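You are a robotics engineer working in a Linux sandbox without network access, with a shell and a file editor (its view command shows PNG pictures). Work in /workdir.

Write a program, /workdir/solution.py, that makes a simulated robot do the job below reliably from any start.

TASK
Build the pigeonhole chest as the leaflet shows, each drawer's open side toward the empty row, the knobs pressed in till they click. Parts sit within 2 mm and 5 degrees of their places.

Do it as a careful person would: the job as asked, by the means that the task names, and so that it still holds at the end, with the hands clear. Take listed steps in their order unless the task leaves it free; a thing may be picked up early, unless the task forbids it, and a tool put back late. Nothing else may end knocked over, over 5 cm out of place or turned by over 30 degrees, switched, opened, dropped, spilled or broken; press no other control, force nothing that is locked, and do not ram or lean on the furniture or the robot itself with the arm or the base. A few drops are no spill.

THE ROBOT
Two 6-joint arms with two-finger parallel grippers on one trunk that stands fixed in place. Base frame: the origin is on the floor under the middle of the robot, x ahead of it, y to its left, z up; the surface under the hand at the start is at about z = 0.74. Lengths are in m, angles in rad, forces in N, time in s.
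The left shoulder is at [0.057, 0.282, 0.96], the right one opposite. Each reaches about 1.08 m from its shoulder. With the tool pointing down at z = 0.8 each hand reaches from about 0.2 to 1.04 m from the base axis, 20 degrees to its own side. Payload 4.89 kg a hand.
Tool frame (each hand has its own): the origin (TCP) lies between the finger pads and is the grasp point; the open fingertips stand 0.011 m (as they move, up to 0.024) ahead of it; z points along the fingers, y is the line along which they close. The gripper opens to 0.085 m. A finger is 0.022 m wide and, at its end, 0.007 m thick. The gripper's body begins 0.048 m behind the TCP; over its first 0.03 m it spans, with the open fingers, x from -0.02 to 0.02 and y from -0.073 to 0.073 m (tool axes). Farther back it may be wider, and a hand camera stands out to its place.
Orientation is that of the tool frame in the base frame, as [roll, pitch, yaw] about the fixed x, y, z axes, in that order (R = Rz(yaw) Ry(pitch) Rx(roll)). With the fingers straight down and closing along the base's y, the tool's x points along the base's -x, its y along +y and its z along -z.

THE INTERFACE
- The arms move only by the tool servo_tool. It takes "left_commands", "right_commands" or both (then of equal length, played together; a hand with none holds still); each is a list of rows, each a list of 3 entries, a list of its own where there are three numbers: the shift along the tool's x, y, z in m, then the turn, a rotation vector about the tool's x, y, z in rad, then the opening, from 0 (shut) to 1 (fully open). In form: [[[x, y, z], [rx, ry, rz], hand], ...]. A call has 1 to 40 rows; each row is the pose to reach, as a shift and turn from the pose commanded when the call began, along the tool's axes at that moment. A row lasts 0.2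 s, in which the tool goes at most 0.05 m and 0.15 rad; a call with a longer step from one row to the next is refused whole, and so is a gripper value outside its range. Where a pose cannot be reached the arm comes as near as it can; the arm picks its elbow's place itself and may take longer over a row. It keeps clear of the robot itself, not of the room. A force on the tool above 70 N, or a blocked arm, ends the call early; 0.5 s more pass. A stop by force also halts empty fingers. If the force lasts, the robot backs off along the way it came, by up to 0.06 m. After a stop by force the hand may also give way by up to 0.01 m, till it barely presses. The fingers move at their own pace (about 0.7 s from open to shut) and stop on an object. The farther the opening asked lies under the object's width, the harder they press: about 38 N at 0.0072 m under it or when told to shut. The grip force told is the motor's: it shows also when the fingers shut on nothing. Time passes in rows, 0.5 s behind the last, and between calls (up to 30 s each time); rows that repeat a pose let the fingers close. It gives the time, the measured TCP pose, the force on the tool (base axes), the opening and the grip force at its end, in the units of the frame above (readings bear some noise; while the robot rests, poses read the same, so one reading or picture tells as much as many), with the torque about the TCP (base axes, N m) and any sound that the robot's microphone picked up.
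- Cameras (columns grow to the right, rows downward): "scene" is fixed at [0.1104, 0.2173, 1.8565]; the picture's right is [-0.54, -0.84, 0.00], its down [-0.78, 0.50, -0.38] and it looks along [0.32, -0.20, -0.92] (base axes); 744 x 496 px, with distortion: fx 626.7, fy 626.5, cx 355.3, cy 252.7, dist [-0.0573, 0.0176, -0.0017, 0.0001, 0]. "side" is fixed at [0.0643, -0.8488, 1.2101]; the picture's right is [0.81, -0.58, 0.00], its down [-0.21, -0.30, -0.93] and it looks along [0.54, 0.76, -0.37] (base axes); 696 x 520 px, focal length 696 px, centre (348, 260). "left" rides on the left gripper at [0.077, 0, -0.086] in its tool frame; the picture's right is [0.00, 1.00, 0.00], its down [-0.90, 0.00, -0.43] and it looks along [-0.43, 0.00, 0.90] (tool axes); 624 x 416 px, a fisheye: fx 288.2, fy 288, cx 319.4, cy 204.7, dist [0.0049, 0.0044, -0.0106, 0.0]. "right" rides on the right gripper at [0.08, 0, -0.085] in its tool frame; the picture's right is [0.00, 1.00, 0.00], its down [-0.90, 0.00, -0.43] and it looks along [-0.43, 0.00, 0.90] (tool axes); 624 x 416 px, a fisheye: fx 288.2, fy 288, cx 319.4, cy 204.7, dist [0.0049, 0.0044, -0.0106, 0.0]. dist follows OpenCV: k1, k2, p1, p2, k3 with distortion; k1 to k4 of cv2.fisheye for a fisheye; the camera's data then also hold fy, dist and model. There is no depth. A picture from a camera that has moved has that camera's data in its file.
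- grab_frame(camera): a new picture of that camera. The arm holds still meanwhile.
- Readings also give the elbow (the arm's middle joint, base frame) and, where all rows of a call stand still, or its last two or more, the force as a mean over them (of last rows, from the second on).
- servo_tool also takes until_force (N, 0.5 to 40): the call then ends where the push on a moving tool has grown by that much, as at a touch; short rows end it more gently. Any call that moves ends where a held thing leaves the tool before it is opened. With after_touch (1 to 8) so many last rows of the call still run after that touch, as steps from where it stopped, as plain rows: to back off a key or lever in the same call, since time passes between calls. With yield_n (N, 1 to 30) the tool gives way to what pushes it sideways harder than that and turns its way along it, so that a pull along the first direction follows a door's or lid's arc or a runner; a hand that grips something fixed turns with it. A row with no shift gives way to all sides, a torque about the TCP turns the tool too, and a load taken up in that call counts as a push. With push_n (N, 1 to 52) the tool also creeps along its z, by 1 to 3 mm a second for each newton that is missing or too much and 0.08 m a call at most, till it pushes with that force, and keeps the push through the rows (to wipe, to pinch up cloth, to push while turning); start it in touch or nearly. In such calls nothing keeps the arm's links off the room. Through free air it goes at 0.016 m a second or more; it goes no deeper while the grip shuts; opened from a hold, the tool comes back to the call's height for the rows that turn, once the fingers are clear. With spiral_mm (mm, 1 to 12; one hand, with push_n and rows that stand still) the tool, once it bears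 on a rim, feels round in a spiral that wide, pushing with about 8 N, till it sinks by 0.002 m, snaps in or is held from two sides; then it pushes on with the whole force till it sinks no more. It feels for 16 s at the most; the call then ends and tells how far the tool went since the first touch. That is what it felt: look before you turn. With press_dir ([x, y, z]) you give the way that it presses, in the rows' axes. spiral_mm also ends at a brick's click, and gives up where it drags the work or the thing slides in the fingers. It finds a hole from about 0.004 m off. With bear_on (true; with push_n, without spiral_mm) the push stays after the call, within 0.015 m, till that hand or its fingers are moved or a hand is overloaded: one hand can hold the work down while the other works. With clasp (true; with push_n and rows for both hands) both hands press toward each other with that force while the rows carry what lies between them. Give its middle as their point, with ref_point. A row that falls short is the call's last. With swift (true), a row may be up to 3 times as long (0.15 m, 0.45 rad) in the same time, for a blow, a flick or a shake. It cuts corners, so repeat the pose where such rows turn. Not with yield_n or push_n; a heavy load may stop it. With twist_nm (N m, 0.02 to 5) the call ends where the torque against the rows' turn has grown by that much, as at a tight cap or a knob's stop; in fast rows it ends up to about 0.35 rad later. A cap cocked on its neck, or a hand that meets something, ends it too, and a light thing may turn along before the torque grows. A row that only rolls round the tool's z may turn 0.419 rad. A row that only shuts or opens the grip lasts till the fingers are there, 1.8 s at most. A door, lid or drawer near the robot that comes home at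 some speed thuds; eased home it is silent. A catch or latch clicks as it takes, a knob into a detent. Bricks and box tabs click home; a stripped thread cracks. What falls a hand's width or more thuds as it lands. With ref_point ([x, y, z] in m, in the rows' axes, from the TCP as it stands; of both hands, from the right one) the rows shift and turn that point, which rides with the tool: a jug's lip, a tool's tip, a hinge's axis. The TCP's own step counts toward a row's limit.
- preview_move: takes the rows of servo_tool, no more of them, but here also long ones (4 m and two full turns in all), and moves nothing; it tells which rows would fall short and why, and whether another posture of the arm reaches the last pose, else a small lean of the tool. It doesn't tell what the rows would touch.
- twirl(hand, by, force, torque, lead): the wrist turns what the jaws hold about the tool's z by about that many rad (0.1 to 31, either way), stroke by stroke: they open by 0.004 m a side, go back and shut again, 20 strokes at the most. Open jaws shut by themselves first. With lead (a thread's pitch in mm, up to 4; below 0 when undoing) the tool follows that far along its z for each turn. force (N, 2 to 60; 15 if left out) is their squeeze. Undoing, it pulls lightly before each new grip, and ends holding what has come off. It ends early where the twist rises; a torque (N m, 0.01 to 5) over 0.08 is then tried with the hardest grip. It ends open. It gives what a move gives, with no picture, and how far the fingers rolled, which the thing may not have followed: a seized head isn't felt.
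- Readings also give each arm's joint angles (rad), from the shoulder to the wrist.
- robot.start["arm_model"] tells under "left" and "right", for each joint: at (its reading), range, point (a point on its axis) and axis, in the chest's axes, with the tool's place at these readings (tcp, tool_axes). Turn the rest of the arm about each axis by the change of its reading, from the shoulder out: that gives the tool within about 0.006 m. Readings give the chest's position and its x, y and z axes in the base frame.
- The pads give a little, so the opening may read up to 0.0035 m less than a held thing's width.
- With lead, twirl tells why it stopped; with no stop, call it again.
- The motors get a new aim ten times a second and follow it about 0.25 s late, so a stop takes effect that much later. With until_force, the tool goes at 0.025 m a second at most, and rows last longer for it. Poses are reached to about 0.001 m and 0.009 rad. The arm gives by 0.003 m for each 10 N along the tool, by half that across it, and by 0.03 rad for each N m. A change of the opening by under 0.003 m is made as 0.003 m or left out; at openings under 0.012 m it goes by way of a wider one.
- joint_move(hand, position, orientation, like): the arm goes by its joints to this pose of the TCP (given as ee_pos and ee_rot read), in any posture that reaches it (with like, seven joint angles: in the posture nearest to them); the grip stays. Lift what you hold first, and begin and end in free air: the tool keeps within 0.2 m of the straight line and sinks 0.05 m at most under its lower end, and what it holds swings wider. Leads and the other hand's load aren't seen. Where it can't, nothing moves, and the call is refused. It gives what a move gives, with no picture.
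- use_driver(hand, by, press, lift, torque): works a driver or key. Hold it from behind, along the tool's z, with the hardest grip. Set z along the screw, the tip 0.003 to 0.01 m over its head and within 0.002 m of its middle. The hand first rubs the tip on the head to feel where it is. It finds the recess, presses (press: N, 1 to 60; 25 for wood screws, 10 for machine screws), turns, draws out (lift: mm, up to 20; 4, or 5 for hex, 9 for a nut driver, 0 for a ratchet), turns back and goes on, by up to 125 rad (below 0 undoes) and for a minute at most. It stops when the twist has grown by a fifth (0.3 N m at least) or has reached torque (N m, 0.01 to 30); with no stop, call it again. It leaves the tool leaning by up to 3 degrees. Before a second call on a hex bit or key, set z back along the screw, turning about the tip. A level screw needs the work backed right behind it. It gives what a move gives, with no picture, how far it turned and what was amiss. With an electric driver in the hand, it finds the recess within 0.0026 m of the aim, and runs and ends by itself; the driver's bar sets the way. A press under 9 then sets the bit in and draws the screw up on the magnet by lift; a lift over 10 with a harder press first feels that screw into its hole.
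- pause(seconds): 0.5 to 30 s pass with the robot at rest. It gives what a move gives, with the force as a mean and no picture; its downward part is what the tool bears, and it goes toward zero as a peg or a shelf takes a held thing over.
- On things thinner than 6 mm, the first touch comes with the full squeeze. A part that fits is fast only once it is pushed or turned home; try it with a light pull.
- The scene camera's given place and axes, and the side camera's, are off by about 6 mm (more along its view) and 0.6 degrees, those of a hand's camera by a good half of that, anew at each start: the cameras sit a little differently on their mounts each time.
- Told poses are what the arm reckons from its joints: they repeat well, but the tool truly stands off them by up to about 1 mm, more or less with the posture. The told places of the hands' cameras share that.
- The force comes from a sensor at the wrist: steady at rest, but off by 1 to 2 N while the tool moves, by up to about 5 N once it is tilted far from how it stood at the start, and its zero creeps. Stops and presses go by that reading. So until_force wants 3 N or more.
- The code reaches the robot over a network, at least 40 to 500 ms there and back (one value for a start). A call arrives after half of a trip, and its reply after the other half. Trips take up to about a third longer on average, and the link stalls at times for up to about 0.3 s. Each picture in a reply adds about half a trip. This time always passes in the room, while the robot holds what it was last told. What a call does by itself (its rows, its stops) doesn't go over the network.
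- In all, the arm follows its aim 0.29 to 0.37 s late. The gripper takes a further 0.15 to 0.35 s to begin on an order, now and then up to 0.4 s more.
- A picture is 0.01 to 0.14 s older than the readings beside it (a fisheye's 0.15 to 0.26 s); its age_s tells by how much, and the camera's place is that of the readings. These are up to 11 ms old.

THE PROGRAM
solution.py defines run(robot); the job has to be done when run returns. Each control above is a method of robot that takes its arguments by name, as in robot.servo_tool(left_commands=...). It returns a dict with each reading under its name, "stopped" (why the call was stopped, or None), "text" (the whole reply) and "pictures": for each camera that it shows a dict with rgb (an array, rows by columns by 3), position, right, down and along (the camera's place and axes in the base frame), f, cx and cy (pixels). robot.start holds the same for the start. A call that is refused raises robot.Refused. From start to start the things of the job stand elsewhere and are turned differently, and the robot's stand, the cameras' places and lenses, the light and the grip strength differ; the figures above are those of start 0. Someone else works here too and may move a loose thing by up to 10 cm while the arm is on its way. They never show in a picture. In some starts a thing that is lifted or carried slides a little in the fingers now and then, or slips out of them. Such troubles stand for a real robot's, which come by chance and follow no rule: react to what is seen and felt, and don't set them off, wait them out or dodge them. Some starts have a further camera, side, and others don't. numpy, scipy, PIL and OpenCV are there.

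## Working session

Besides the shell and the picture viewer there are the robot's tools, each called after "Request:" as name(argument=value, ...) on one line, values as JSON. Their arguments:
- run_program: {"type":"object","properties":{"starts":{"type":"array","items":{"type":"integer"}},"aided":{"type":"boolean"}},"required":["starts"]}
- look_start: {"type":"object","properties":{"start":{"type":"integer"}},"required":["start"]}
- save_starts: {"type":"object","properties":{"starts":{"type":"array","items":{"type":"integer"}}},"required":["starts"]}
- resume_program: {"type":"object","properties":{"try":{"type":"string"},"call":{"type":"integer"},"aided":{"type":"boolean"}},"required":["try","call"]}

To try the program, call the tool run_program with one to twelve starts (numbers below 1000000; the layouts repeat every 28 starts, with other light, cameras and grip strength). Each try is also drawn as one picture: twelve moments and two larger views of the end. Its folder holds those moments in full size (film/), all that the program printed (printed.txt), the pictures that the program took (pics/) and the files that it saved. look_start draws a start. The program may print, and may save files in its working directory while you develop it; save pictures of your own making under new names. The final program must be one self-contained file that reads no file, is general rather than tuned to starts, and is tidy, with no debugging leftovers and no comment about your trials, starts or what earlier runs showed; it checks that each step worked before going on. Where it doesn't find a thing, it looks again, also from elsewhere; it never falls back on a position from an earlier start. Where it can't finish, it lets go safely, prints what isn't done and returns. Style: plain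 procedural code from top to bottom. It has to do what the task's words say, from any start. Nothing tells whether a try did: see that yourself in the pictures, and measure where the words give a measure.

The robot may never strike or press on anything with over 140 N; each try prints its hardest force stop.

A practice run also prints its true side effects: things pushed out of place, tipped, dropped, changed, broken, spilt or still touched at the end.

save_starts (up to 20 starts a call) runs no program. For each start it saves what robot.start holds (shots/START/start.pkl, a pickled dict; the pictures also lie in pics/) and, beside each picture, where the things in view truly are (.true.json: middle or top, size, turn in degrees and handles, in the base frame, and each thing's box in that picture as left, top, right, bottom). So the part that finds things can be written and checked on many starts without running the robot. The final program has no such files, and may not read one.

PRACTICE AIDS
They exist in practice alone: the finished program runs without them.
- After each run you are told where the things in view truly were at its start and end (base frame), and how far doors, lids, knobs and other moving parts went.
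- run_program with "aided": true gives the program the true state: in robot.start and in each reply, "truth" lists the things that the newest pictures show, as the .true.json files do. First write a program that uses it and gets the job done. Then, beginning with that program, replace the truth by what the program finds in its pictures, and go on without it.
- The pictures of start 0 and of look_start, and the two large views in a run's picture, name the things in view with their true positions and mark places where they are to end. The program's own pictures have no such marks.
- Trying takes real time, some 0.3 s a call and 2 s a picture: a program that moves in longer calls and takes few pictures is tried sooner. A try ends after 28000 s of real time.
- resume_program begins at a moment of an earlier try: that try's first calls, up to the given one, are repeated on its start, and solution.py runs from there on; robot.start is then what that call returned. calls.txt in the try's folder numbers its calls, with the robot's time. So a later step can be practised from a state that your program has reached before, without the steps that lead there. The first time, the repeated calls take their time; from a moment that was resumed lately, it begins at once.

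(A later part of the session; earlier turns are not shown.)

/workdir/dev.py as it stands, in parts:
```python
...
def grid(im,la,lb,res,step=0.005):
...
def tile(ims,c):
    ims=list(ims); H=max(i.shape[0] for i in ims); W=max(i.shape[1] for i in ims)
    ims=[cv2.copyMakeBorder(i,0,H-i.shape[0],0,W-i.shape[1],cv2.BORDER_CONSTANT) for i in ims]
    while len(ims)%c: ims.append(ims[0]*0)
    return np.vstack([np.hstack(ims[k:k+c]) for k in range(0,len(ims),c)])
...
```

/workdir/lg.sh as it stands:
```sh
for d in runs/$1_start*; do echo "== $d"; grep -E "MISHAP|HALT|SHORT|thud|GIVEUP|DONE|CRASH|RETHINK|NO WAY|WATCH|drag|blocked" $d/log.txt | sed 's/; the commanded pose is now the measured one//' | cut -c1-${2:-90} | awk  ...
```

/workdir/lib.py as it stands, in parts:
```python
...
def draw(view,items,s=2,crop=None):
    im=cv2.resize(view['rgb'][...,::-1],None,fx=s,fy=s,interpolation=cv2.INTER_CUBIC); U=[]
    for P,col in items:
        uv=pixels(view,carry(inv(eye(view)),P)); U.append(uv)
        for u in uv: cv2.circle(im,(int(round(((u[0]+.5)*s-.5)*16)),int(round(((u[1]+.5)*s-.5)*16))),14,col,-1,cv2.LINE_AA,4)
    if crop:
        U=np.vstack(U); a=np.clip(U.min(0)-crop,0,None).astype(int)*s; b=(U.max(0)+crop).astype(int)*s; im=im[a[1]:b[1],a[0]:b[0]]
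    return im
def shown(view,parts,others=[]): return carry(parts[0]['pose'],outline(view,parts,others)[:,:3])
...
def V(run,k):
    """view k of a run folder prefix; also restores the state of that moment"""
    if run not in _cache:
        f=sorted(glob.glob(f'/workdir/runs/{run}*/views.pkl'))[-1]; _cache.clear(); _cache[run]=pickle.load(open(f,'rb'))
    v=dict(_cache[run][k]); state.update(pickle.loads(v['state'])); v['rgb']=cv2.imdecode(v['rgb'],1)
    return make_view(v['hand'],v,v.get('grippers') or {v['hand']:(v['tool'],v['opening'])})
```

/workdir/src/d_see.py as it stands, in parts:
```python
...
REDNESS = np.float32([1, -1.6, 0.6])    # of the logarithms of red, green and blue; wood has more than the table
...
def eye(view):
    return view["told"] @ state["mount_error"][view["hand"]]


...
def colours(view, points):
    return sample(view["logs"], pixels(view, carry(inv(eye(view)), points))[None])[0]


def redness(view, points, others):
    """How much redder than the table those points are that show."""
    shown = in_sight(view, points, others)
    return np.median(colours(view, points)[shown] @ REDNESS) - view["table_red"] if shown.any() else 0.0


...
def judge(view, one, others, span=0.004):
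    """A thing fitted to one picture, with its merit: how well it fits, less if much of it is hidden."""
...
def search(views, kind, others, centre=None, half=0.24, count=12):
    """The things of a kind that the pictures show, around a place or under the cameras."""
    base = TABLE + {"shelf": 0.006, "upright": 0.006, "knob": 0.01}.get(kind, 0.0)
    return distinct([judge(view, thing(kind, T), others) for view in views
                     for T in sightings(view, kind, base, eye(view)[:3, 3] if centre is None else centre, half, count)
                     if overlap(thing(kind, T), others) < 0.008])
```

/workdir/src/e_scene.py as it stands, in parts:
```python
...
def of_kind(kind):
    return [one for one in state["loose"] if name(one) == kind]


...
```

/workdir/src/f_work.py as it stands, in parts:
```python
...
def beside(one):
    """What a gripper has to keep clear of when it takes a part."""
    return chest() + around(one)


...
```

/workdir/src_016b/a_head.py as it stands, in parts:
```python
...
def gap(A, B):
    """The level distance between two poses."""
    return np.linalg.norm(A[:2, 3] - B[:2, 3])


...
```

Request:
run_program(starts=[121,126,127,130,131,132,134,135,136,137,138,139])

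```text
start 121: the program ran to its end; ended at 1594 s after 625 calls; force stops 0; side effects: none; picture: runs/021_start121/film.png
truly, at the start (base frame, m): pigeonhole case middle [0.69, -0.081, 0.782], turned -83.0 degrees; slotted shelf middle [0.66, 0.17, 0.781], turned -90.0 degrees; slotted shelf middle [0.7, 0.17, 0.781], turned -90.0 degrees; slotted upright middle [0.74, 0.17, 0.781], turned -90.0 degrees; slotted upright middle [0.78, 0.17, 0.781], turned -90.0 degrees; small drawer middle [0.799, -0.416, 0.775], turned -94.0 degrees; small drawer middle [0.56, -0.548, 0.775], turned 135.0 degrees; small drawer middle [0.765, -0.622, 0.775], turned 143.0 degrees; small drawer middle [0.668, -0.272, 0.775], turned 12.0 degrees; small drawer middle [0.677, -0.42, 0.775], turned -105.0 degrees; small drawer middle [0.561, -0.252, 0.775], turned 89.0 degrees; edge strip middle [0.531, -0.039, 0.745], turned -78.0 degrees; edge strip middle [0.488, -0.326, 0.745], turned -96.0 degrees; maple knob middle [0.679, 0.344, 0.75], turned 120.0 degrees; maple knob middle [0.609, 0.069, 0.75], turned 3.0 degrees; maple knob middle [0.54, 0.348, 0.75], turned -32.0 degrees
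truly, at the end (base frame, m): pigeonhole case middle [0.69, -0.081, 0.782], turned -83.0 degrees; slotted shelf middle [0.718, -0.078, 0.781], turned -83.0 degrees; slotted shelf middle [0.662, -0.085, 0.781], turned -83.0 degrees; slotted upright middle [0.694, -0.112, 0.781], turned 7.0 degrees; slotted upright middle [0.686, -0.051, 0.781], turned 7.0 degrees; small drawer middle [0.753, -0.136, 0.781], turned -83.0 degrees; small drawer middle [0.682, -0.019, 0.781], turned -83.0 degrees; small drawer middle [0.698, -0.143, 0.781], turned -83.0 degrees; small drawer middle [0.69, -0.081, 0.781], turned -83.0 degrees; small drawer middle [0.746, -0.074, 0.781], turned -83.0 degrees; small drawer middle [0.738, -0.012, 0.781], turned -83.0 degrees; edge strip middle [0.601, -0.092, 0.821], turned -83.0 degrees; edge strip middle [0.78, -0.07, 0.821], turned 97.0 degrees; maple knob middle [0.753, -0.136, 0.823], turned 143.0 degrees; maple knob middle [0.69, -0.081, 0.823], turned 160.0 degrees; maple knob middle [0.746, -0.074, 0.823], turned 140.0 degrees

start 126: the program ran to its end; ended at 1770 s after 656 calls; force stops 0; side effects: none; picture: runs/021_start126/film.png
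truly, at the start (base frame, m): pigeonhole case middle [0.516, -0.106, 0.782], turned -98.0 degrees; slotted shelf middle [0.51, 0.17, 0.781], turned -90.0 degrees; slotted shelf middle [0.55, 0.17, 0.781], turned -90.0 degrees; slotted upright middle [0.59, 0.17, 0.781], turned -90.0 degrees; slotted upright middle [0.63, 0.17, 0.781], turned -90.0 degrees; small drawer middle [0.639, -0.589, 0.775], turned 5.0 degrees; small drawer middle [0.58, -0.284, 0.775], turned -51.0 degrees; small drawer middle [0.637, -0.392, 0.775], turned -18.0 degrees; small drawer middle [0.523, -0.45, 0.775], turned 91.0 degrees; small drawer middle [0.463, -0.542, 0.775], turned 47.0 degrees; small drawer middle [0.723, -0.416, 0.775], turned -160.0 degrees; edge strip middle [0.346, -0.122, 0.745], turned -101.0 degrees; edge strip middle [0.366, -0.416, 0.745], turned 81.0 degrees; maple knob middle [0.439, 0.291, 0.75], turned 155.0 degrees; maple knob middle [0.337, 0.069, 0.75], turned 40.0 degrees; maple knob middle [0.35, 0.31, 0.75], turned 15.0 degrees
truly, at the end (base frame, m): pigeonhole case middle [0.516, -0.108, 0.782], turned -98.0 degrees; slotted shelf middle [0.543, -0.112, 0.781], turned -98.0 degrees; slotted shelf middle [0.488, -0.104, 0.781], turned -98.0 degrees; slotted upright middle [0.511, -0.139, 0.781], turned 172.0 degrees; slotted upright middle [0.52, -0.077, 0.781], turned 172.0 degrees; small drawer middle [0.507, -0.169, 0.781], turned -98.0 degrees; small drawer middle [0.516, -0.107, 0.781], turned -98.0 degrees; small drawer middle [0.525, -0.047, 0.781], turned -98.0 degrees; small drawer middle [0.571, -0.116, 0.781], turned -98.0 degrees; small drawer middle [0.58, -0.055, 0.781], turned -98.0 degrees; small drawer middle [0.562, -0.178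, 0.781], turned -98.0 degrees; edge strip middle [0.427, -0.095, 0.821], turned -98.0 degrees; edge strip middle [0.605, -0.121, 0.821], turned -98.0 degrees; maple knob middle [0.562, -0.178, 0.823], turned 138.0 degrees; maple knob middle [0.58, -0.055, 0.823], turned 129.0 degrees; maple knob middle [0.525, -0.047, 0.823], turned 107.0 degrees

start 127: the program ran to its end; ended at 2166 s after 759 calls; force stops 0; side effects: none; picture: runs/021_start127/film.png
truly, at the start (base frame, m): pigeonhole case middle [0.525, -0.05, 0.782], turned -90.0 degrees; slotted shelf middle [0.51, 0.22, 0.781], turned -90.0 degrees; slotted shelf middle [0.55, 0.22, 0.781], turned -90.0 degrees; slotted upright middle [0.59, 0.22, 0.781], turned -90.0 degrees; slotted upright middle [0.63, 0.22, 0.781], turned -90.0 degrees; small drawer middle [0.613, -0.513, 0.775], turned -153.0 degrees; small drawer middle [0.386, -0.527, 0.775], turned 1.0 degrees; small drawer middle [0.444, -0.317, 0.775], turned 138.0 degrees; small drawer middle [0.65, -0.361, 0.775], turned 136.0 degrees; small drawer middle [0.551, -0.245, 0.775], turned 119.0 degrees; small drawer middle [0.561, -0.419, 0.775], turned 2.0 degrees; edge strip middle [0.367, 0.017, 0.745], turned -110.0 degrees; edge strip middle [0.365, -0.314, 0.745], turned -96.0 degrees; maple knob middle [0.471, 0.243, 0.75], turned -64.0 degrees; maple knob middle [0.446, 0.113, 0.75], turned -71.0 degrees; maple knob middle [0.385, 0.311, 0.75], turned 139.0 degrees
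truly, at the end (base frame, m): pigeonhole case middle [0.525, -0.05, 0.782], turned -90.0 degrees; slotted shelf middle [0.553, -0.05, 0.781], turned -90.0 degrees; slotted shelf middle [0.497, -0.05, 0.781], turned -90.0 degrees; slotted upright middle [0.525, -0.081, 0.781], turned 180.0 degrees; slotted upright middle [0.525, -0.019, 0.781], turned 0.0 degrees; small drawer middle [0.581, -0.05, 0.781], turned -90.0 degrees; small drawer middle [0.581, -0.112, 0.781], turned -90.0 degrees; small drawer middle [0.525, 0.012, 0.781], turned -90.0 degrees; small drawer middle [0.524, -0.05, 0.781], turned -90.0 degrees; small drawer middle [0.581, 0.012, 0.781], turned -90.0 degrees; small drawer middle [0.525, -0.112, 0.781], turned -90.0 degrees; edge strip middle [0.616, -0.049, 0.821], turned -90.0 degrees; edge strip middle [0.435, -0.05, 0.821], turned -90.0 degrees; maple knob middle [0.524, -0.05, 0.823], turned -115.0 degrees; maple knob middle [0.581, -0.05, 0.823], turned -138.0 degrees; maple knob middle [0.581, -0.112, 0.823], turned 171.0 degrees

start 130: the program ran to its end; ended at 1836 s after 657 calls; force stops 0; side effects: none; picture: runs/021_start130/film.png
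truly, at the start (base frame, m): pigeonhole case middle [0.504, -0.01, 0.782], turned 178.0 degrees; slotted shelf middle [0.51, 0.22, 0.781], turned -90.0 degrees; slotted shelf middle [0.55, 0.22, 0.781], turned -90.0 degrees; slotted upright middle [0.59, 0.22, 0.781], turned -90.0 degrees; slotted upright middle [0.63, 0.22, 0.781], turned -90.0 degrees; small drawer middle [0.484, -0.221, 0.775], turned -120.0 degrees; small drawer middle [0.581, -0.566, 0.775], turned -142.0 degrees; small drawer middle [0.525, -0.403, 0.775], turned 77.0 degrees; small drawer middle [0.6, -0.254, 0.775], turned 70.0 degrees; small drawer middle [0.641, -0.358, 0.775], turned 13.0 degrees; small drawer middle [0.432, -0.39, 0.775], turned -110.0 degrees; edge strip middle [0.348, -0.084, 0.745], turned -92.0 degrees; edge strip middle [0.339, -0.328, 0.745], turned -77.0 degrees; maple knob middle [0.338, 0.079, 0.75], turned 78.0 degrees; maple knob middle [0.471, 0.163, 0.75], turned -38.0 degrees; maple knob middle [0.713, 0.245, 0.75], turned -13.0 degrees
truly, at the end (base frame, m): pigeonhole case middle [0.504, -0.01, 0.782], turned 178.0 degrees; slotted shelf middle [0.505, 0.018, 0.781], turned 178.0 degrees; slotted shelf middle [0.503, -0.038, 0.781], turned 178.0 degrees; slotted upright middle [0.535, -0.011, 0.781], turned -92.0 degrees; slotted upright middle [0.474, -0.009, 0.781], turned -92.0 degrees; small drawer middle [0.569, 0.044, 0.781], turned -2.0 degrees; small drawer middle [0.443, -0.007, 0.781], turned -2.0 degrees; small drawer middle [0.444, 0.049, 0.781], turned -2.0 degrees; small drawer middle [0.506, 0.046, 0.781], turned -2.0 degrees; small drawer middle [0.505, -0.01, 0.781], turned -2.0 degrees; small drawer middle [0.567, -0.012,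 0.781], turned -2.0 degrees; edge strip middle [0.501, -0.099, 0.821], turned 178.0 degrees; edge strip middle [0.507, 0.081, 0.821], turned -2.0 degrees; maple knob middle [0.506, 0.046, 0.823], turned -134.0 degrees; maple knob middle [0.443, -0.007, 0.823], turned 146.0 degrees; maple knob middle [0.444, 0.049, 0.823], turned 70.0 degrees

start 131: the program ran to its end; ended at 1771 s after 645 calls; force stops 0; side effects: none; picture: runs/021_start131/film.png
truly, at the start (base frame, m): pigeonhole case middle [0.67, -0.059, 0.782], turned -90.0 degrees; slotted shelf middle [0.61, 0.22, 0.781], turned -90.0 degrees; slotted shelf middle [0.65, 0.22, 0.781], turned -90.0 degrees; slotted upright middle [0.69, 0.22, 0.781], turned -90.0 degrees; slotted upright middle [0.73, 0.22, 0.781], turned -90.0 degrees; small drawer middle [0.543, -0.239, 0.775], turned 117.0 degrees; small drawer middle [0.582, -0.442, 0.775], turned -140.0 degrees; small drawer middle [0.689, -0.475, 0.775], turned -90.0 degrees; small drawer middle [0.711, -0.216, 0.775], turned -73.0 degrees; small drawer middle [0.731, -0.352, 0.775], turned 87.0 degrees; small drawer middle [0.481, -0.515, 0.775], turned 11.0 degrees; edge strip middle [0.542, 0.009, 0.745], turned 92.0 degrees; edge strip middle [0.47, -0.288, 0.745], turned 93.0 degrees; maple knob middle [0.428, 0.219, 0.749], turned 124.0 degrees; maple knob middle [0.444, 0.278, 0.75], turned 166.0 degrees; maple knob middle [0.77, 0.195, 0.75], turned -161.0 degrees
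truly, at the end (base frame, m): pigeonhole case middle [0.67, -0.06, 0.782], turned -90.0 degrees; slotted shelf middle [0.698, -0.06, 0.781], turned -90.0 degrees; slotted shelf middle [0.641, -0.06, 0.781], turned -90.0 degrees; slotted upright middle [0.67, -0.09, 0.781], turned 0.0 degrees; slotted upright middle [0.67, -0.028, 0.781], turned 0.0 degrees; small drawer middle [0.726, 0.002, 0.781], turned -90.0 degrees; small drawer middle [0.725, -0.122, 0.781], turned -90.0 degrees; small drawer middle [0.726, -0.06, 0.781], turned -90.0 degrees; small drawer middle [0.669, -0.122, 0.781], turned -90.0 degrees; small drawer middle [0.67, 0.003, 0.781], turned -90.0 degrees; small drawer middle [0.669, -0.059, 0.781], turned -90.0 degrees; edge strip middle [0.58, -0.059, 0.821], turned 90.0 degrees; edge strip middle [0.76, -0.059, 0.821], turned 90.0 degrees; maple knob middle [0.725, -0.122, 0.823], turned -4.0 degrees; maple knob middle [0.67, 0.003, 0.823], turned 126.0 degrees; maple knob middle [0.669, -0.059, 0.823], turned 169.0 degrees

start 132: the program ran to its end; ended at 1778 s after 671 calls; force stops 0; side effects: none; picture: runs/021_start132/film.png
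truly, at the start (base frame, m): pigeonhole case middle [0.66, -0.055, 0.782], turned -89.0 degrees; slotted shelf middle [0.66, 0.22, 0.781], turned -90.0 degrees; slotted shelf middle [0.7, 0.22, 0.781], turned -90.0 degrees; slotted upright middle [0.74, 0.22, 0.781], turned -90.0 degrees; slotted upright middle [0.78, 0.22, 0.781], turned -90.0 degrees; small drawer middle [0.667, -0.318, 0.775], turned -14.0 degrees; small drawer middle [0.796, -0.227, 0.775], turned -84.0 degrees; small drawer middle [0.56, -0.247, 0.775], turned 73.0 degrees; small drawer middle [0.824, -0.454, 0.775], turned 153.0 degrees; small drawer middle [0.879, -0.339, 0.775], turned 53.0 degrees; small drawer middle [0.668, -0.418, 0.775], turned 42.0 degrees; edge strip middle [0.504, -0.017, 0.745], turned -104.0 degrees; edge strip middle [0.518, -0.415, 0.745], turned -64.0 degrees; maple knob middle [0.829, 0.313, 0.75], turned 94.0 degrees; maple knob middle [0.686, 0.36, 0.75], turned -52.0 degrees; maple knob middle [0.586, 0.093, 0.75], turned 89.0 degrees
truly, at the end (base frame, m): pigeonhole case middle [0.66, -0.055, 0.782], turned -89.0 degrees; slotted shelf middle [0.687, -0.055, 0.781], turned -89.0 degrees; slotted shelf middle [0.631, -0.056, 0.781], turned -89.0 degrees; slotted upright middle [0.66, -0.086, 0.781], turned 1.0 degrees; slotted upright middle [0.659, -0.024, 0.781], turned 1.0 degrees; small drawer middle [0.659, -0.055, 0.781], turned -89.0 degrees; small drawer middle [0.716, -0.117, 0.781], turned -89.0 degrees; small drawer middle [0.715, 0.007, 0.781], turned -89.0 degrees; small drawer middle [0.66, -0.117, 0.781], turned -89.0 degrees; small drawer middle [0.658, 0.007, 0.781], turned -89.0 degrees; small drawer middle [0.716, -0.055, 0.781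], turned -89.0 degrees; edge strip middle [0.569, -0.057, 0.821], turned -89.0 degrees; edge strip middle [0.75, -0.054, 0.821], turned 91.0 degrees; maple knob middle [0.658, 0.007, 0.823], turned 148.0 degrees; maple knob middle [0.716, -0.117, 0.823], turned 80.0 degrees; maple knob middle [0.66, -0.117, 0.823], turned 120.0 degrees

start 134: the program ran to its end; ended at 1636 s after 611 calls; force stops 0; side effects: none; picture: runs/021_start134/film.png
truly, at the start (base frame, m): pigeonhole case middle [0.575, 0.0, 0.782], turned -90.0 degrees; slotted shelf middle [0.56, 0.27, 0.781], turned -90.0 degrees; slotted shelf middle [0.6, 0.27, 0.781], turned -90.0 degrees; slotted upright middle [0.64, 0.27, 0.781], turned -90.0 degrees; slotted upright middle [0.68, 0.27, 0.781], turned -90.0 degrees; small drawer middle [0.538, -0.191, 0.775], turned -31.0 degrees; small drawer middle [0.804, -0.357, 0.775], turned 143.0 degrees; small drawer middle [0.629, -0.411, 0.775], turned 63.0 degrees; small drawer middle [0.626, -0.189, 0.775], turned -92.0 degrees; small drawer middle [0.696, -0.3, 0.775], turned 175.0 degrees; small drawer middle [0.594, -0.314, 0.775], turned -2.0 degrees; edge strip middle [0.429, -0.207, 0.745], turned 103.0 degrees; edge strip middle [0.539, -0.465, 0.745], turned 85.0 degrees; maple knob middle [0.844, 0.254, 0.75], turned 173.0 degrees; maple knob middle [0.466, 0.14, 0.75], turned -157.0 degrees; maple knob middle [0.38, 0.247, 0.75], turned -68.0 degrees
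truly, at the end (base frame, m): pigeonhole case middle [0.575, -0.001, 0.782], turned -90.0 degrees; slotted shelf middle [0.603, -0.001, 0.781], turned -90.0 degrees; slotted shelf middle [0.547, -0.001, 0.781], turned -90.0 degrees; slotted upright middle [0.575, -0.031, 0.781], turned 0.0 degrees; slotted upright middle [0.575, 0.03, 0.781], turned 0.0 degrees; small drawer middle [0.631, -0.063, 0.781], turned -90.0 degrees; small drawer middle [0.575, 0.061, 0.781], turned -90.0 degrees; small drawer middle [0.631, 0.061, 0.781], turned -90.0 degrees; small drawer middle [0.631, -0.001, 0.781], turned -90.0 degrees; small drawer middle [0.575, -0.001, 0.781], turned -90.0 degrees; small drawer middle [0.575, -0.063, 0.781], turned -90.0 degrees; edge strip middle [0.485, -0.001, 0.821], turned 90.0 degrees; edge strip middle [0.665, -0.001, 0.821], turned -90.0 degrees; maple knob middle [0.575, 0.061, 0.823], turned 157.0 degrees; maple knob middle [0.631, -0.063, 0.823], turned 153.0 degrees; maple knob middle [0.631, -0.001, 0.823], turned 155.0 degrees

start 135: the program ran to its end; ended at 1592 s after 598 calls; force stops 0; side effects: none; picture: runs/021_start135/film.png
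truly, at the start (base frame, m): pigeonhole case middle [0.555, 0.015, 0.782], turned -87.0 degrees; slotted shelf middle [0.56, 0.27, 0.781], turned -90.0 degrees; slotted shelf middle [0.6, 0.27, 0.781], turned -90.0 degrees; slotted upright middle [0.64, 0.27, 0.781], turned -90.0 degrees; slotted upright middle [0.68, 0.27, 0.781], turned -90.0 degrees; small drawer middle [0.669, -0.478, 0.775], turned -17.0 degrees; small drawer middle [0.617, -0.287, 0.775], turned -94.0 degrees; small drawer middle [0.576, -0.446, 0.775], turned 98.0 degrees; small drawer middle [0.662, -0.176, 0.775], turned 3.0 degrees; small drawer middle [0.473, -0.336, 0.775], turned -25.0 degrees; small drawer middle [0.507, -0.191, 0.775], turned -6.0 degrees; edge strip middle [0.42, 0.025, 0.745], turned -89.0 degrees; edge strip middle [0.379, -0.23, 0.745], turned 86.0 degrees; maple knob middle [0.384, 0.234, 0.75], turned -109.0 degrees; maple knob middle [0.717, 0.272, 0.75], turned 124.0 degrees; maple knob middle [0.379, 0.173, 0.75], turned -70.0 degrees
truly, at the end (base frame, m): pigeonhole case middle [0.555, 0.015, 0.782], turned -87.0 degrees; slotted shelf middle [0.582, 0.017, 0.781], turned -87.0 degrees; slotted shelf middle [0.526, 0.014, 0.781], turned -87.0 degrees; slotted upright middle [0.556, -0.016, 0.781], turned 3.0 degrees; slotted upright middle [0.553, 0.046, 0.781], turned 3.0 degrees; small drawer middle [0.557, -0.046, 0.781], turned -87.0 degrees; small drawer middle [0.607, 0.08, 0.781], turned -87.0 degrees; small drawer middle [0.61, 0.018, 0.781], turned -87.0 degrees; small drawer middle [0.551, 0.077, 0.781], turned -87.0 degrees; small drawer middle [0.554, 0.015, 0.781], turned -87.0 degrees; small drawer middle [0.614, -0.044, 0.781],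 turned -87.0 degrees; edge strip middle [0.465, 0.01, 0.821], turned -86.0 degrees; edge strip middle [0.645, 0.019, 0.821], turned 93.0 degrees; maple knob middle [0.557, -0.046, 0.823], turned 121.0 degrees; maple knob middle [0.551, 0.077, 0.823], turned 154.0 degrees; maple knob middle [0.554, 0.015, 0.823], turned 120.0 degrees

start 136: the program ran to its end; ended at 3929 s after 1121 calls; force stops 0; side effects: pigeon knob4 on the floor; picture: runs/021_start136/film.png
truly, at the start (base frame, m): pigeonhole case middle [0.699, -0.137, 0.782], turned 82.0 degrees; slotted shelf middle [0.66, 0.17, 0.781], turned -90.0 degrees; slotted shelf middle [0.7, 0.17, 0.781], turned -90.0 degrees; slotted upright middle [0.74, 0.17, 0.781], turned -90.0 degrees; slotted upright middle [0.78, 0.17, 0.781], turned -90.0 degrees; small drawer middle [0.72, -0.359, 0.775], turned 122.0 degrees; small drawer middle [0.926, -0.376, 0.775], turned -81.0 degrees; small drawer middle [0.606, -0.502, 0.775], turned -20.0 degrees; small drawer middle [0.82, -0.365, 0.775], turned -139.0 degrees; small drawer middle [0.509, -0.194, 0.775], turned 57.0 degrees; small drawer middle [0.699, -0.539, 0.775], turned -51.0 degrees; edge strip middle [0.491, -0.018, 0.745], turned -91.0 degrees; edge strip middle [0.5, -0.413, 0.745], turned -93.0 degrees; maple knob middle [0.627, 0.059, 0.75], turned 143.0 degrees; maple knob middle [0.55, 0.045, 0.75], turned -73.0 degrees; maple knob middle [0.583, 0.342, 0.75], turned -174.0 degrees
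truly, at the end (base frame, m): pigeonhole case middle [0.699, -0.137, 0.782], turned 82.0 degrees; slotted shelf middle [0.727, -0.141, 0.781], turned -98.0 degrees; slotted shelf middle [0.671, -0.133, 0.781], turned -98.0 degrees; slotted upright middle [0.694, -0.167, 0.781], turned -8.0 degrees; slotted upright middle [0.703, -0.106, 0.781], turned -8.0 degrees; small drawer middle [0.754, -0.145, 0.781], turned -98.0 degrees; small drawer middle [0.69, -0.198, 0.781], turned -98.0 degrees; small drawer middle [0.699, -0.137, 0.781], turned -98.0 degrees; small drawer middle [0.707, -0.075, 0.781], turned -98.0 degrees; small drawer middle [0.764, -0.084, 0.781], turned -98.0 degrees; small drawer middle [0.746, -0.206, 0.781], turned -98.0 degrees; edge strip middle [0.788, -0.15, 0.821], turned -98.0 degrees; edge strip middle [0.61, -0.124, 0.821], turned 82.0 degrees; maple knob middle [0.699, -0.137, 0.823], turned 73.0 degrees; maple knob middle [0.746, -0.206, 0.823], turned -142.0 degrees; maple knob middle [0.764, -0.084, 0.823], turned 124.0 degrees
Not finished: a knob could not be fitted. Still to fit: 1 x knob.

start 137: the program ran to its end; ended at 1582 s after 617 calls; force stops 0; side effects: none; picture: runs/021_start137/film.png
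truly, at the start (base frame, m): pigeonhole case middle [0.579, 0.029, 0.782], turned -73.0 degrees; slotted shelf middle [0.56, 0.27, 0.781], turned -90.0 degrees; slotted shelf middle [0.6, 0.27, 0.781], turned -90.0 degrees; slotted upright middle [0.64, 0.27, 0.781], turned -90.0 degrees; slotted upright middle [0.68, 0.27, 0.781], turned -90.0 degrees; small drawer middle [0.454, -0.189, 0.775], turned -23.0 degrees; small drawer middle [0.561, -0.505, 0.775], turned -66.0 degrees; small drawer middle [0.573, -0.403, 0.775], turned -67.0 degrees; small drawer middle [0.599, -0.176, 0.775], turned 91.0 degrees; small drawer middle [0.415, -0.373, 0.775], turned 108.0 degrees; small drawer middle [0.724, -0.269, 0.775], turned -180.0 degrees; edge strip middle [0.419, 0.059, 0.745], turned -95.0 degrees; edge strip middle [0.385, -0.198, 0.745], turned 92.0 degrees; maple knob middle [0.367, 0.272, 0.75], turned 17.0 degrees; maple knob middle [0.728, 0.253, 0.748], turned 10.0 degrees; maple knob middle [0.492, 0.18, 0.75], turned 59.0 degrees
truly, at the end (base frame, m): pigeonhole case middle [0.579, 0.029, 0.782], turned -73.0 degrees; slotted shelf middle [0.605, 0.037, 0.781], turned -73.0 degrees; slotted shelf middle [0.552, 0.021, 0.781], turned -73.0 degrees; slotted upright middle [0.57, 0.058, 0.781], turned 17.0 degrees; slotted upright middle [0.588, -0.001, 0.781], turned 17.0 degrees; small drawer middle [0.579, 0.029, 0.781], turned -73.0 degrees; small drawer middle [0.56, 0.088, 0.781], turned -73.0 degrees; small drawer middle [0.65, -0.015, 0.781], turned -73.0 degrees; small drawer middle [0.614, 0.105, 0.781], turned -74.0 degrees; small drawer middle [0.632, 0.045, 0.781], turned -73.0 degrees; small drawer middle [0.597, -0.03, 0.781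], turned -73.0 degrees; edge strip middle [0.493, 0.004, 0.821], turned -73.0 degrees; edge strip middle [0.666, 0.055, 0.821], turned 107.0 degrees; maple knob middle [0.56, 0.088, 0.823], turned 149.0 degrees; maple knob middle [0.597, -0.03, 0.823], turned 50.0 degrees; maple knob middle [0.614, 0.105, 0.823], turned 163.0 degrees

start 138: the program ran to its end; ended at 1469 s after 566 calls; force stops 0; side effects: none; picture: runs/021_start138/film.png
truly, at the start (base frame, m): pigeonhole case middle [0.63, -0.04, 0.782], turned -77.0 degrees; slotted shelf middle [0.61, 0.22, 0.781], turned -90.0 degrees; slotted shelf middle [0.65, 0.22, 0.781], turned -90.0 degrees; slotted upright middle [0.69, 0.22, 0.781], turned -90.0 degrees; slotted upright middle [0.73, 0.22, 0.781], turned -90.0 degrees; small drawer middle [0.517, -0.224, 0.775], turned 124.0 degrees; small drawer middle [0.608, -0.395, 0.775], turned 142.0 degrees; small drawer middle [0.523, -0.479, 0.775], turned -84.0 degrees; small drawer middle [0.68, -0.268, 0.775], turned -165.0 degrees; small drawer middle [0.863, -0.374, 0.775], turned -171.0 degrees; small drawer middle [0.722, -0.386, 0.775], turned 120.0 degrees; edge strip middle [0.472, -0.059, 0.745], turned -91.0 degrees; edge strip middle [0.444, -0.297, 0.745], turned -88.0 degrees; maple knob middle [0.423, 0.186, 0.75], turned 136.0 degrees; maple knob middle [0.624, 0.371, 0.75], turned 144.0 degrees; maple knob middle [0.444, 0.332, 0.75], turned -77.0 degrees
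truly, at the end (base frame, m): pigeonhole case middle [0.63, -0.04, 0.782], turned -77.0 degrees; slotted shelf middle [0.657, -0.034, 0.781], turned -77.0 degrees; slotted shelf middle [0.602, -0.047, 0.781], turned -77.0 degrees; slotted upright middle [0.637, -0.07, 0.781], turned 13.0 degrees; slotted upright middle [0.623, -0.01, 0.781], turned 13.0 degrees; small drawer middle [0.67, 0.033, 0.781], turned -77.0 degrees; small drawer middle [0.644, -0.101, 0.781], turned -77.0 degrees; small drawer middle [0.685, -0.027, 0.781], turned -77.0 degrees; small drawer middle [0.615, 0.02, 0.781], turned -76.0 degrees; small drawer middle [0.63, -0.04, 0.781], turned -77.0 degrees; small drawer middle [0.699, -0.088, 0.781], turned -77.0 degrees; edge strip middle [0.542, -0.061, 0.821], turned -76.0 degrees; edge strip middle [0.718, -0.019, 0.821], turned -77.0 degrees; maple knob middle [0.615, 0.02, 0.823], turned 130.0 degrees; maple knob middle [0.685, -0.027, 0.823], turned 147.0 degrees; maple knob middle [0.699, -0.088, 0.823], turned 146.0 degrees

start 139: the program ran to its end; ended at 1708 s after 618 calls; force stops 0; side effects: none; picture: runs/021_start139/film.png
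truly, at the start (base frame, m): pigeonhole case middle [0.617, -0.004, 0.782], turned -92.0 degrees; slotted shelf middle [0.61, 0.27, 0.781], turned -90.0 degrees; slotted shelf middle [0.65, 0.27, 0.781], turned -90.0 degrees; slotted upright middle [0.69, 0.27, 0.781], turned -90.0 degrees; slotted upright middle [0.73, 0.27, 0.781], turned -90.0 degrees; small drawer middle [0.609, -0.216, 0.775], turned 41.0 degrees; small drawer middle [0.46, -0.11, 0.775], turned 113.0 degrees; small drawer middle [0.703, -0.167, 0.775], turned -156.0 degrees; small drawer middle [0.887, -0.359, 0.775], turned 32.0 degrees; small drawer middle [0.629, -0.372, 0.775], turned 10.0 degrees; small drawer middle [0.782, -0.466, 0.775], turned -167.0 degrees; edge strip middle [0.435, 0.055, 0.745], turned 91.0 degrees; edge strip middle [0.5, -0.357, 0.745], turned 75.0 degrees; maple knob middle [0.571, 0.288, 0.75], turned -119.0 degrees; maple knob middle [0.439, 0.342, 0.75], turned 65.0 degrees; maple knob middle [0.488, 0.046, 0.75], turned -65.0 degrees
truly, at the end (base frame, m): pigeonhole case middle [0.617, -0.004, 0.782], turned -92.0 degrees; slotted shelf middle [0.646, -0.005, 0.781], turned -92.0 degrees; slotted shelf middle [0.589, -0.004, 0.781], turned -92.0 degrees; slotted upright middle [0.616, -0.035, 0.781], turned -2.0 degrees; slotted upright middle [0.618, 0.027, 0.781], turned -2.0 degrees; small drawer middle [0.674, -0.006, 0.781], turned -92.0 degrees; small drawer middle [0.675, 0.057, 0.781], turned -92.0 degrees; small drawer middle [0.615, -0.065, 0.781], turned -92.0 degrees; small drawer middle [0.618, -0.004, 0.781], turned -92.0 degrees; small drawer middle [0.672, -0.068, 0.781], turned -92.0 degrees; small drawer middle [0.619, 0.058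, 0.781], turned -92.0 degrees; edge strip middle [0.708, -0.007, 0.821], turned 88.0 degrees; edge strip middle [0.528, -0.002, 0.821], turned 88.0 degrees; maple knob middle [0.615, -0.065, 0.823], turned 106.0 degrees; maple knob middle [0.672, -0.068, 0.823], turned 137.0 degrees; maple knob middle [0.618, -0.004, 0.823], turned -109.0 degrees
```

```bash
cd /workdir && sed -i 's/|relocate|drag/|drag/' lg.sh && sh lg.sh 021 110
```

```text
== runs/021_start121
 393 v52 MISHAP the part is not where it was
1589 v186 DONE
== runs/021_start126
 560 v61 WATCH 0.04 0
 560 v61 SHORT ["right hand out of reach, approached as far as the arm can: row 27 (row 27: the arm would meet
 782 v91 HALT  stopped in row 11 (right hand): the held thing left the tool
 782 v91 SOUND ['heard: thud']
 785 v91 MISHAP the part slipped out of the fingers
 959 v112 MISHAP the part is not where it was
1764 v193 DONE
== runs/021_start127
 546 v65 MISHAP the part is not where it was
     (+4)
1752 v195 MISHAP something is in the way
1966 v218 MISHAP the part is not where it was
     (+1)
2161 v236 DONE
== runs/021_start130
1299 v161 MISHAP the part is not where it was
1353 v165 RETHINK
1427 v170 MISHAP the knob has turned in the fingers
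1679 v191 MISHAP no such part is in sight
1716 v193 RETHINK
1831 v202 DONE
== runs/021_start131
 478 v55 MISHAP the fingers did not close on the part
 490 v58 drag right [-0.00 -0.00 0.03 -2.22 2.22 0.00] [0.0 -25.0 0.0 -0.0 0.0 -0.0]
1765 v187 DONE
== runs/021_start132
 973 v124 HALT  stopped in row 4 (left hand): the held thing left the tool
 974 v124 MISHAP the part slipped out of the fingers
1039 v130 MISHAP the knob has turned in the fingers
1302 v160 MISHAP the part is not where it was
1773 v201 DONE
== runs/021_start134
1076 v123 RETHINK
     (+1)
1631 v171 DONE
== runs/021_start135
 471 v54 drag left [-0.00 -0.00 0.03 -2.22 2.22 0.00] [-0.0 -40.0 0.0 0.0 0.0 0.0]
1587 v173 DONE
== runs/021_start136
1361 v156 RETHINK
     (+1)
1496 v167 HALT  stopped in row 25 (left hand): the held thing left the tool
1502 v167 MISHAP the part slipped out of the fingers
1502 v167 SOUND ['heard: thud, thud']
1573 v178 MISHAP no such part is in sight
1651 v187 MISHAP there is no room for the fingers
     (+20)
3892 v418 GIVEUP a knob could not be fitted
== runs/021_start137
 450 v53 WATCH 0.04 0
 649 v77 MISHAP the part is not where it was
1578 v180 DONE
== runs/021_start138
1464 v175 DONE
== runs/021_start139
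 562 v67 MISHAP the part is not where it was
1454 v163 RETHINK
1702 v187 DONE
```

```bash
cd /workdir && grep -h -B1 "not where" runs/021_start*/log.txt | grep hover | cut -c1-120; sed -n '/^ 53[0-9]/,/^ 7[0-9][0-9]/p' runs/021_start127/log.txt | grep -v "stock knob\|stock drawer\| case" | cut -c1-130 | head -24; grep "SHORT" runs/021_start126/log.txt | cut -c1-250;  grep -h -B5 "did not close" runs/021_start131/log.txt | cut -c1-130; grep -h -B6 "has turned" runs/021_start13[02]/log.txt | cut -c1-130; grep -B5 "slipped" runs/021_start136/log.txt | cut -c1-160
```

```text
 393 v52 hover strip 0.09292 0 1 [-1.9 -6.9 -0.0 0.0 -0.0 -9.1]
 959 v112 hover drawer 0.09534 0 1 [0.00 -0.01 -0.00 0.00 0.00 1.59]
 546 v65 hover drawer 0.07705 0 1 [0.6 7.2 0.0 0.1 0.0 83.8]
1295 v151 hover knob 0.5354 0.2734 1 [0.7 -2.9 -0.2 -0.0 1.6 36.7]
1407 v164 hover knob 0.5623 0.1087 1 [-0.0 -1.7 -0.2 0.0 -0.6 16.3]
1482 v170 hover knob 0.5595 0 1 [0.8 -1.3 -0.5 -0.6 -264.4 12.8]
1528 v174 hover knob 0.5246 0 1 [0.7 -1.4 -0.6 2.6 -265.9 25.5]
1966 v218 hover knob 0.6183 0.2248 1 [0.4 -1.6 -0.3 1.0 -267.5 -27.6]
2014 v222 hover knob 0.5865 0 1 [-0.6 -1.4 -0.9 -1.8 -264.9 -69.9]
1299 v161 hover knob 0.3497 0.2215 0.5333 [1.1 -0.7 -0.5 -20.1 -267.0 121.3]
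1302 v160 hover knob 0.6048 0.2199 1 [1.1 0.0 -0.0 -0.0 1.0 -6.0]
 649 v77 hover drawer 0.174 0 1 [0.00 0.00 0.00 0.00 -0.00 1.65]
 562 v67 hover drawer 0.09297 0 1 [0.00 -0.00 -0.00 0.00 -0.00 1.53]
 533 v64 openness 1 True 0.8729 0.10461503
 533 v64 PLAN drawer left 3.909 [0.55 -0.25 0.74 0.00 0.00 2.06] [-0.00 -0.00 0.06 -2.22 2.22 0.00]
 546 v65 hover drawer 0.07705 0 1 [0.6 7.2 0.0 0.1 0.0 83.8]
 546 v65 MISHAP the part is not where it was
 591 v69 openness 1 True 0.9746 0.066641234
 591 v69 PLAN drawer right 3.828 [0.55 -0.33 0.74 0.00 -0.00 2.10] [-0.00 -0.00 0.06 -2.22 2.22 0.00]
 599 v70 hover drawer 0.9274 0.9274 1 [0.7 -0.7 -0.0 0.7 0.1 0.4]
 606 v70 closed 0.0552 33.8 [-0.10 0.30 3.30]
 620 v72   in hand 0.6263 [0.9 -0.3 0.2 0.3 -4.6 3.6 -0.4] [96, 92]
 620 v72 off [0.9 -0.9 31.7 -2.7 -0.6 -2.1]
 623 v74   in hand 0.5673 [-0.1 -0.0 0.1 1.0 0.2 0.7 -0.1] [96, 82]
 623 v74 off [-0.9 -0.5 -0.2 -1.1 0.1 -1.9]
 625 v76   in hand 0.6568 [-0.0 -0.0 0.1 0.7 -1.8 2.4 0.0] [96, 82]
 625 v76 off [0.7 0.6 0.4 6.3 -3.1 4.6]
 637 v78   in hand 0.6853 [0.0 -0.0 -0.0 0.3 1.2 -0.6 -0.1] [97, 76]
 637 v78 OFF drawer [0.3 0.3 61.3 -1.2 1.4 3.5] 0.6853
 642 v78 down drawer 33.75 [-0.30 0.00 0.10]
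 658 v78 PRESSED drawer 0 -0.663 
 664 v79 openness -1 True 0.9516 1.9317665
 664 v79 PLAN drawer right 4.136 [0.61 -0.51 0.74 0.00 0.00 -2.68] [-0.00 -0.00 0.06 -2.22 2.22 0.00]
 668 v80 hover drawer 1 1 1 [0.1 0.9 0.1 0.3 -0.0 5.1]
 674 v80 closed 0.0552 33.2 [0.00 0.20 0.80]
 686 v82   in hand 0.4677 [0.3 -0.3 0.0 -0.5 -6.0 3.1 -0.5] [97, 89]
 686 v82 off [-0.9 -0.7 32.0 -0.6 -3.7 -3.7]
 560 v61 SHORT ["right hand out of reach, approached as far as the arm can: row 27 (row 27: the arm would meet the robot's body; short by 0.01 m and 0.0 rad)"]
 441 v54 down strip 0.09568 [0.30 0.70 0.20]
 460 v54 PRESSED strip 0 -0.863 
 462 v54 PLAN strip left 3.208 [0.54 0.01 0.74 -0.00 -0.00 -1.54] [-0.07 0.00 0.03 0.00 3.14 0.00]
 468 v55 hover strip 0.8686 0.8686 1 [0.7 0.2 -0.1 -0.0 0.1 -1.3]
 475 v55 closed 0 20.2 [0.80 0.50 -0.20]
 478 v55 MISHAP the fingers did not close on the part
1404 v168 hover knob 0.3937 0.4255 1 [0.8 -0.9 0.4 -24.4 0.7 -224.5]
1411 v168 closed 0.0199 26.9 [-1.90 0.90 1.90]
1427 v170 case 0.5173 [-0.4 -0.5 0.1 -1.0 0.8 2.1]
1427 v170 case 0.628 [0.1 -0.5 -1.2 -8.1 -5.5 -3.8]
1427 v170   in hand 0.159 [0.1 0.2 -1.3 -1.9 -168.9 1.5 -0.6] [100, 53]
1427 v170   in hand 0.5133 [0.00 0.00 -0.00 -0.00 1.11 -0.00 -0.00] [102, 25]
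1427 v170 MISHAP the knob has turned in the fingers
--
1039 v130 case 0.7221 [0.5 1.4 -0.5 -1.5 -3.6 -17.1]
1039 v130   in hand 0.1275 [-0.4 0.0 1.4 -19.7 -9.2 16.4 -0.3] [109, 52]
1039 v130   in hand 0.1702 [-0.00 0.00 0.00 -0.00 -0.35 0.00 0.00] [105, 61]
1039 v130   in hand 0.2171 [-0.00 0.00 0.00 -0.00 0.74 0.00 0.00] [95, 34]
1039 v130   in hand 0.3557 [-0.00 0.00 0.00 -0.02 -1.02 0.00 0.00] [66, 64]
1039 v130   in hand 0.5827 [-0.00 -0.00 0.00 0.00 1.56 -0.02 -0.00] [97, 33]
1039 v130 MISHAP the knob has turned in the fingers
1480 v166 RETHINK
1480 v166 relocate knob left [0.62 0.20 0.75 0.00 -0.00 2.56] [0.00 0.00 0.02 3.01 0.90 -0.00] [0.63 0.36 0.75 -0.00 -0.00 -2.09]
1488 v167 hover knob 0.5484 0.9064 0.9134 [0.3 0.1 -0.0 0.0 -0.0 3.5]
1495 v167 closed 0.0211 38 [1.90 -0.70 -1.20]
1496 v167 HALT  stopped in row 25 (left hand): the held thing left the tool; the commanded pose is now the measured one
1502 v167 MISHAP the part slipped out of the fingers
```

```bash
cd /workdir && python - <<'EOF'
import glob,re,numpy as np
for f in sorted(glob.glob('runs/021_start*/log.txt')):
    out=[]; kind=None; first=False; last=None
    for l in open(f):
        w=l.split()
        if 'PLAN' in l: kind=w[3]
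        if 'slipped' in l: out.append('OUT')
        if 'in hand' in l: last=np.array(list(map(float,re.search(r'\[(.*?)\]',l).group(1).split())))
        elif last is not None and (' off ' in l or ' OFF ' in l or 'MISHAP' in l):
            x=last*(1000 if np.abs(last).max()<2 and abs(last[4])>=0.3 and np.abs(last[[0,1,2]]).max()<0.05 else 1)
            if np.hypot(x[0],x[2])>3.5 or abs(x[4])>(200 if kind=='knob' else 40): out.append('%s(%.0f,%.0f,%.2f)'%(kind[:2],x[0],x[2],x[4]/1e3))
            last=None
    print(f[14:17],' '.join(out))
EOF
cat > t30.py <<'EOF'
from lib import *
ims=[]
for run,k in (('021_start127',151),('021_start127',164),('021_start127',170),('021_start127',174),('021_start127',218),('021_start127',222),('021_start130',161),('021_start132',160)):
    v=V(run,k); one=min(of_kind('knob'),key=lambda o:gap(o['pose'],v['tool'])); s=judge(v,one,beside(one),0.006)
    T=s['pose']; src=eye(v)[:3,3]
    ray=T[:3,3]-src; axes=np.linalg.svd(ray[None])[2][1:]; grid=np.array(list(product(np.arange(-0.03,0.03,0.002),repeat=2)))
    outside=np.min([np.linalg.norm(grid-u*axes@T[:3,0],axis=1)-r for u,r in ((0.001,0.0095),(0.012,0.0058),(0.0185,0.004))],axis=0)
    P=T[:3,3]+grid@axes; inner,outer=P[outside<-0.0015],P[np.abs(outside-0.0045)<0.0015]
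    w,t=(colours(v,p)@(REDNESS+0.06) for p in (inner,outer))
    print(run,k,'%.2f'%s['merit'],'red in %.3f out %.3f'%(redness(v,inner,[]),redness(v,outer,[])),'step %.3f'%(np.median(w)-np.median(t)),'table_red %.3f'%v['table_red'],'bright %.2f'%(np.median(colours(v,inner).mean(1))-np.median(colours(v,outer).mean(1))))
    ims.append(cv2.resize(draw(v,[(shown(v,[s],beside(one))[::3],(0,255,0))],3,35),(380,380)))
cv2.imwrite('v/a.png',tile(ims,4))
EOF
python t30.py
```

```text
121 st(-0,-0,0.40) dr(0,0,1.00) dr(0,0,-0.70) dr(0,-0,1.40) kn(-0,1,0.23)
126 sh(0,-0,-0.33) dr(0,-0,-0.30) dr(-0,0,1.30) OUT dr(1,15,0.06) dr(1,17,-0.04)
127 dr(0,-0,1.20)
130 up(1,-1,-0.06) kn(0,-0,1.11)
131 st(0,-0,1.30) dr(-0,0,1.70) dr(0,0,0.30)
132 sh(1,30,0.00) dr(-0,7,0.04) OUT kn(-0,0,1.56)
134 
135 st(0,-0,-1.70) dr(-0,0,1.80) dr(-0,0,-0.40) dr(0,0,1.10) dr(0,-0,1.30)
136 sh(0,6,0.01) dr(-0,0,-0.30) dr(0,-0,1.30) OUT
137 st(-0,1,-0.04) dr(0,-0,-1.70) kn(0,-0,-1.80)
138 st(-0,-0,0.30)
139 dr(-0,0,-0.30) dr(-0,0,-1.20)
021_start127 151 0.27 red in 0.020 out 0.013 step 0.041 table_red -0.158 bright 0.24
021_start127 164 0.11 red in 0.018 out 0.017 step 0.030 table_red -0.160 bright 0.21
021_start127 170 0.00 red in -0.020 out 0.007 step 0.007 table_red -0.161 bright 0.23
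021_start127 174 0.00 red in -0.023 out 0.007 step 0.011 table_red -0.161 bright 0.24
021_start127 218 0.22 red in 0.032 out 0.016 step 0.040 table_red -0.156 bright 0.13
021_start127 222 0.00 red in 0.015 out 0.020 step 0.016 table_red -0.162 bright 0.18
021_start130 161 0.22 red in 0.253 out 0.085 step 0.064 table_red -0.150 bright -0.02
021_start132 160 0.22 red in 0.112 out 0.023 step 0.021 table_red -0.146 bright -0.25
```

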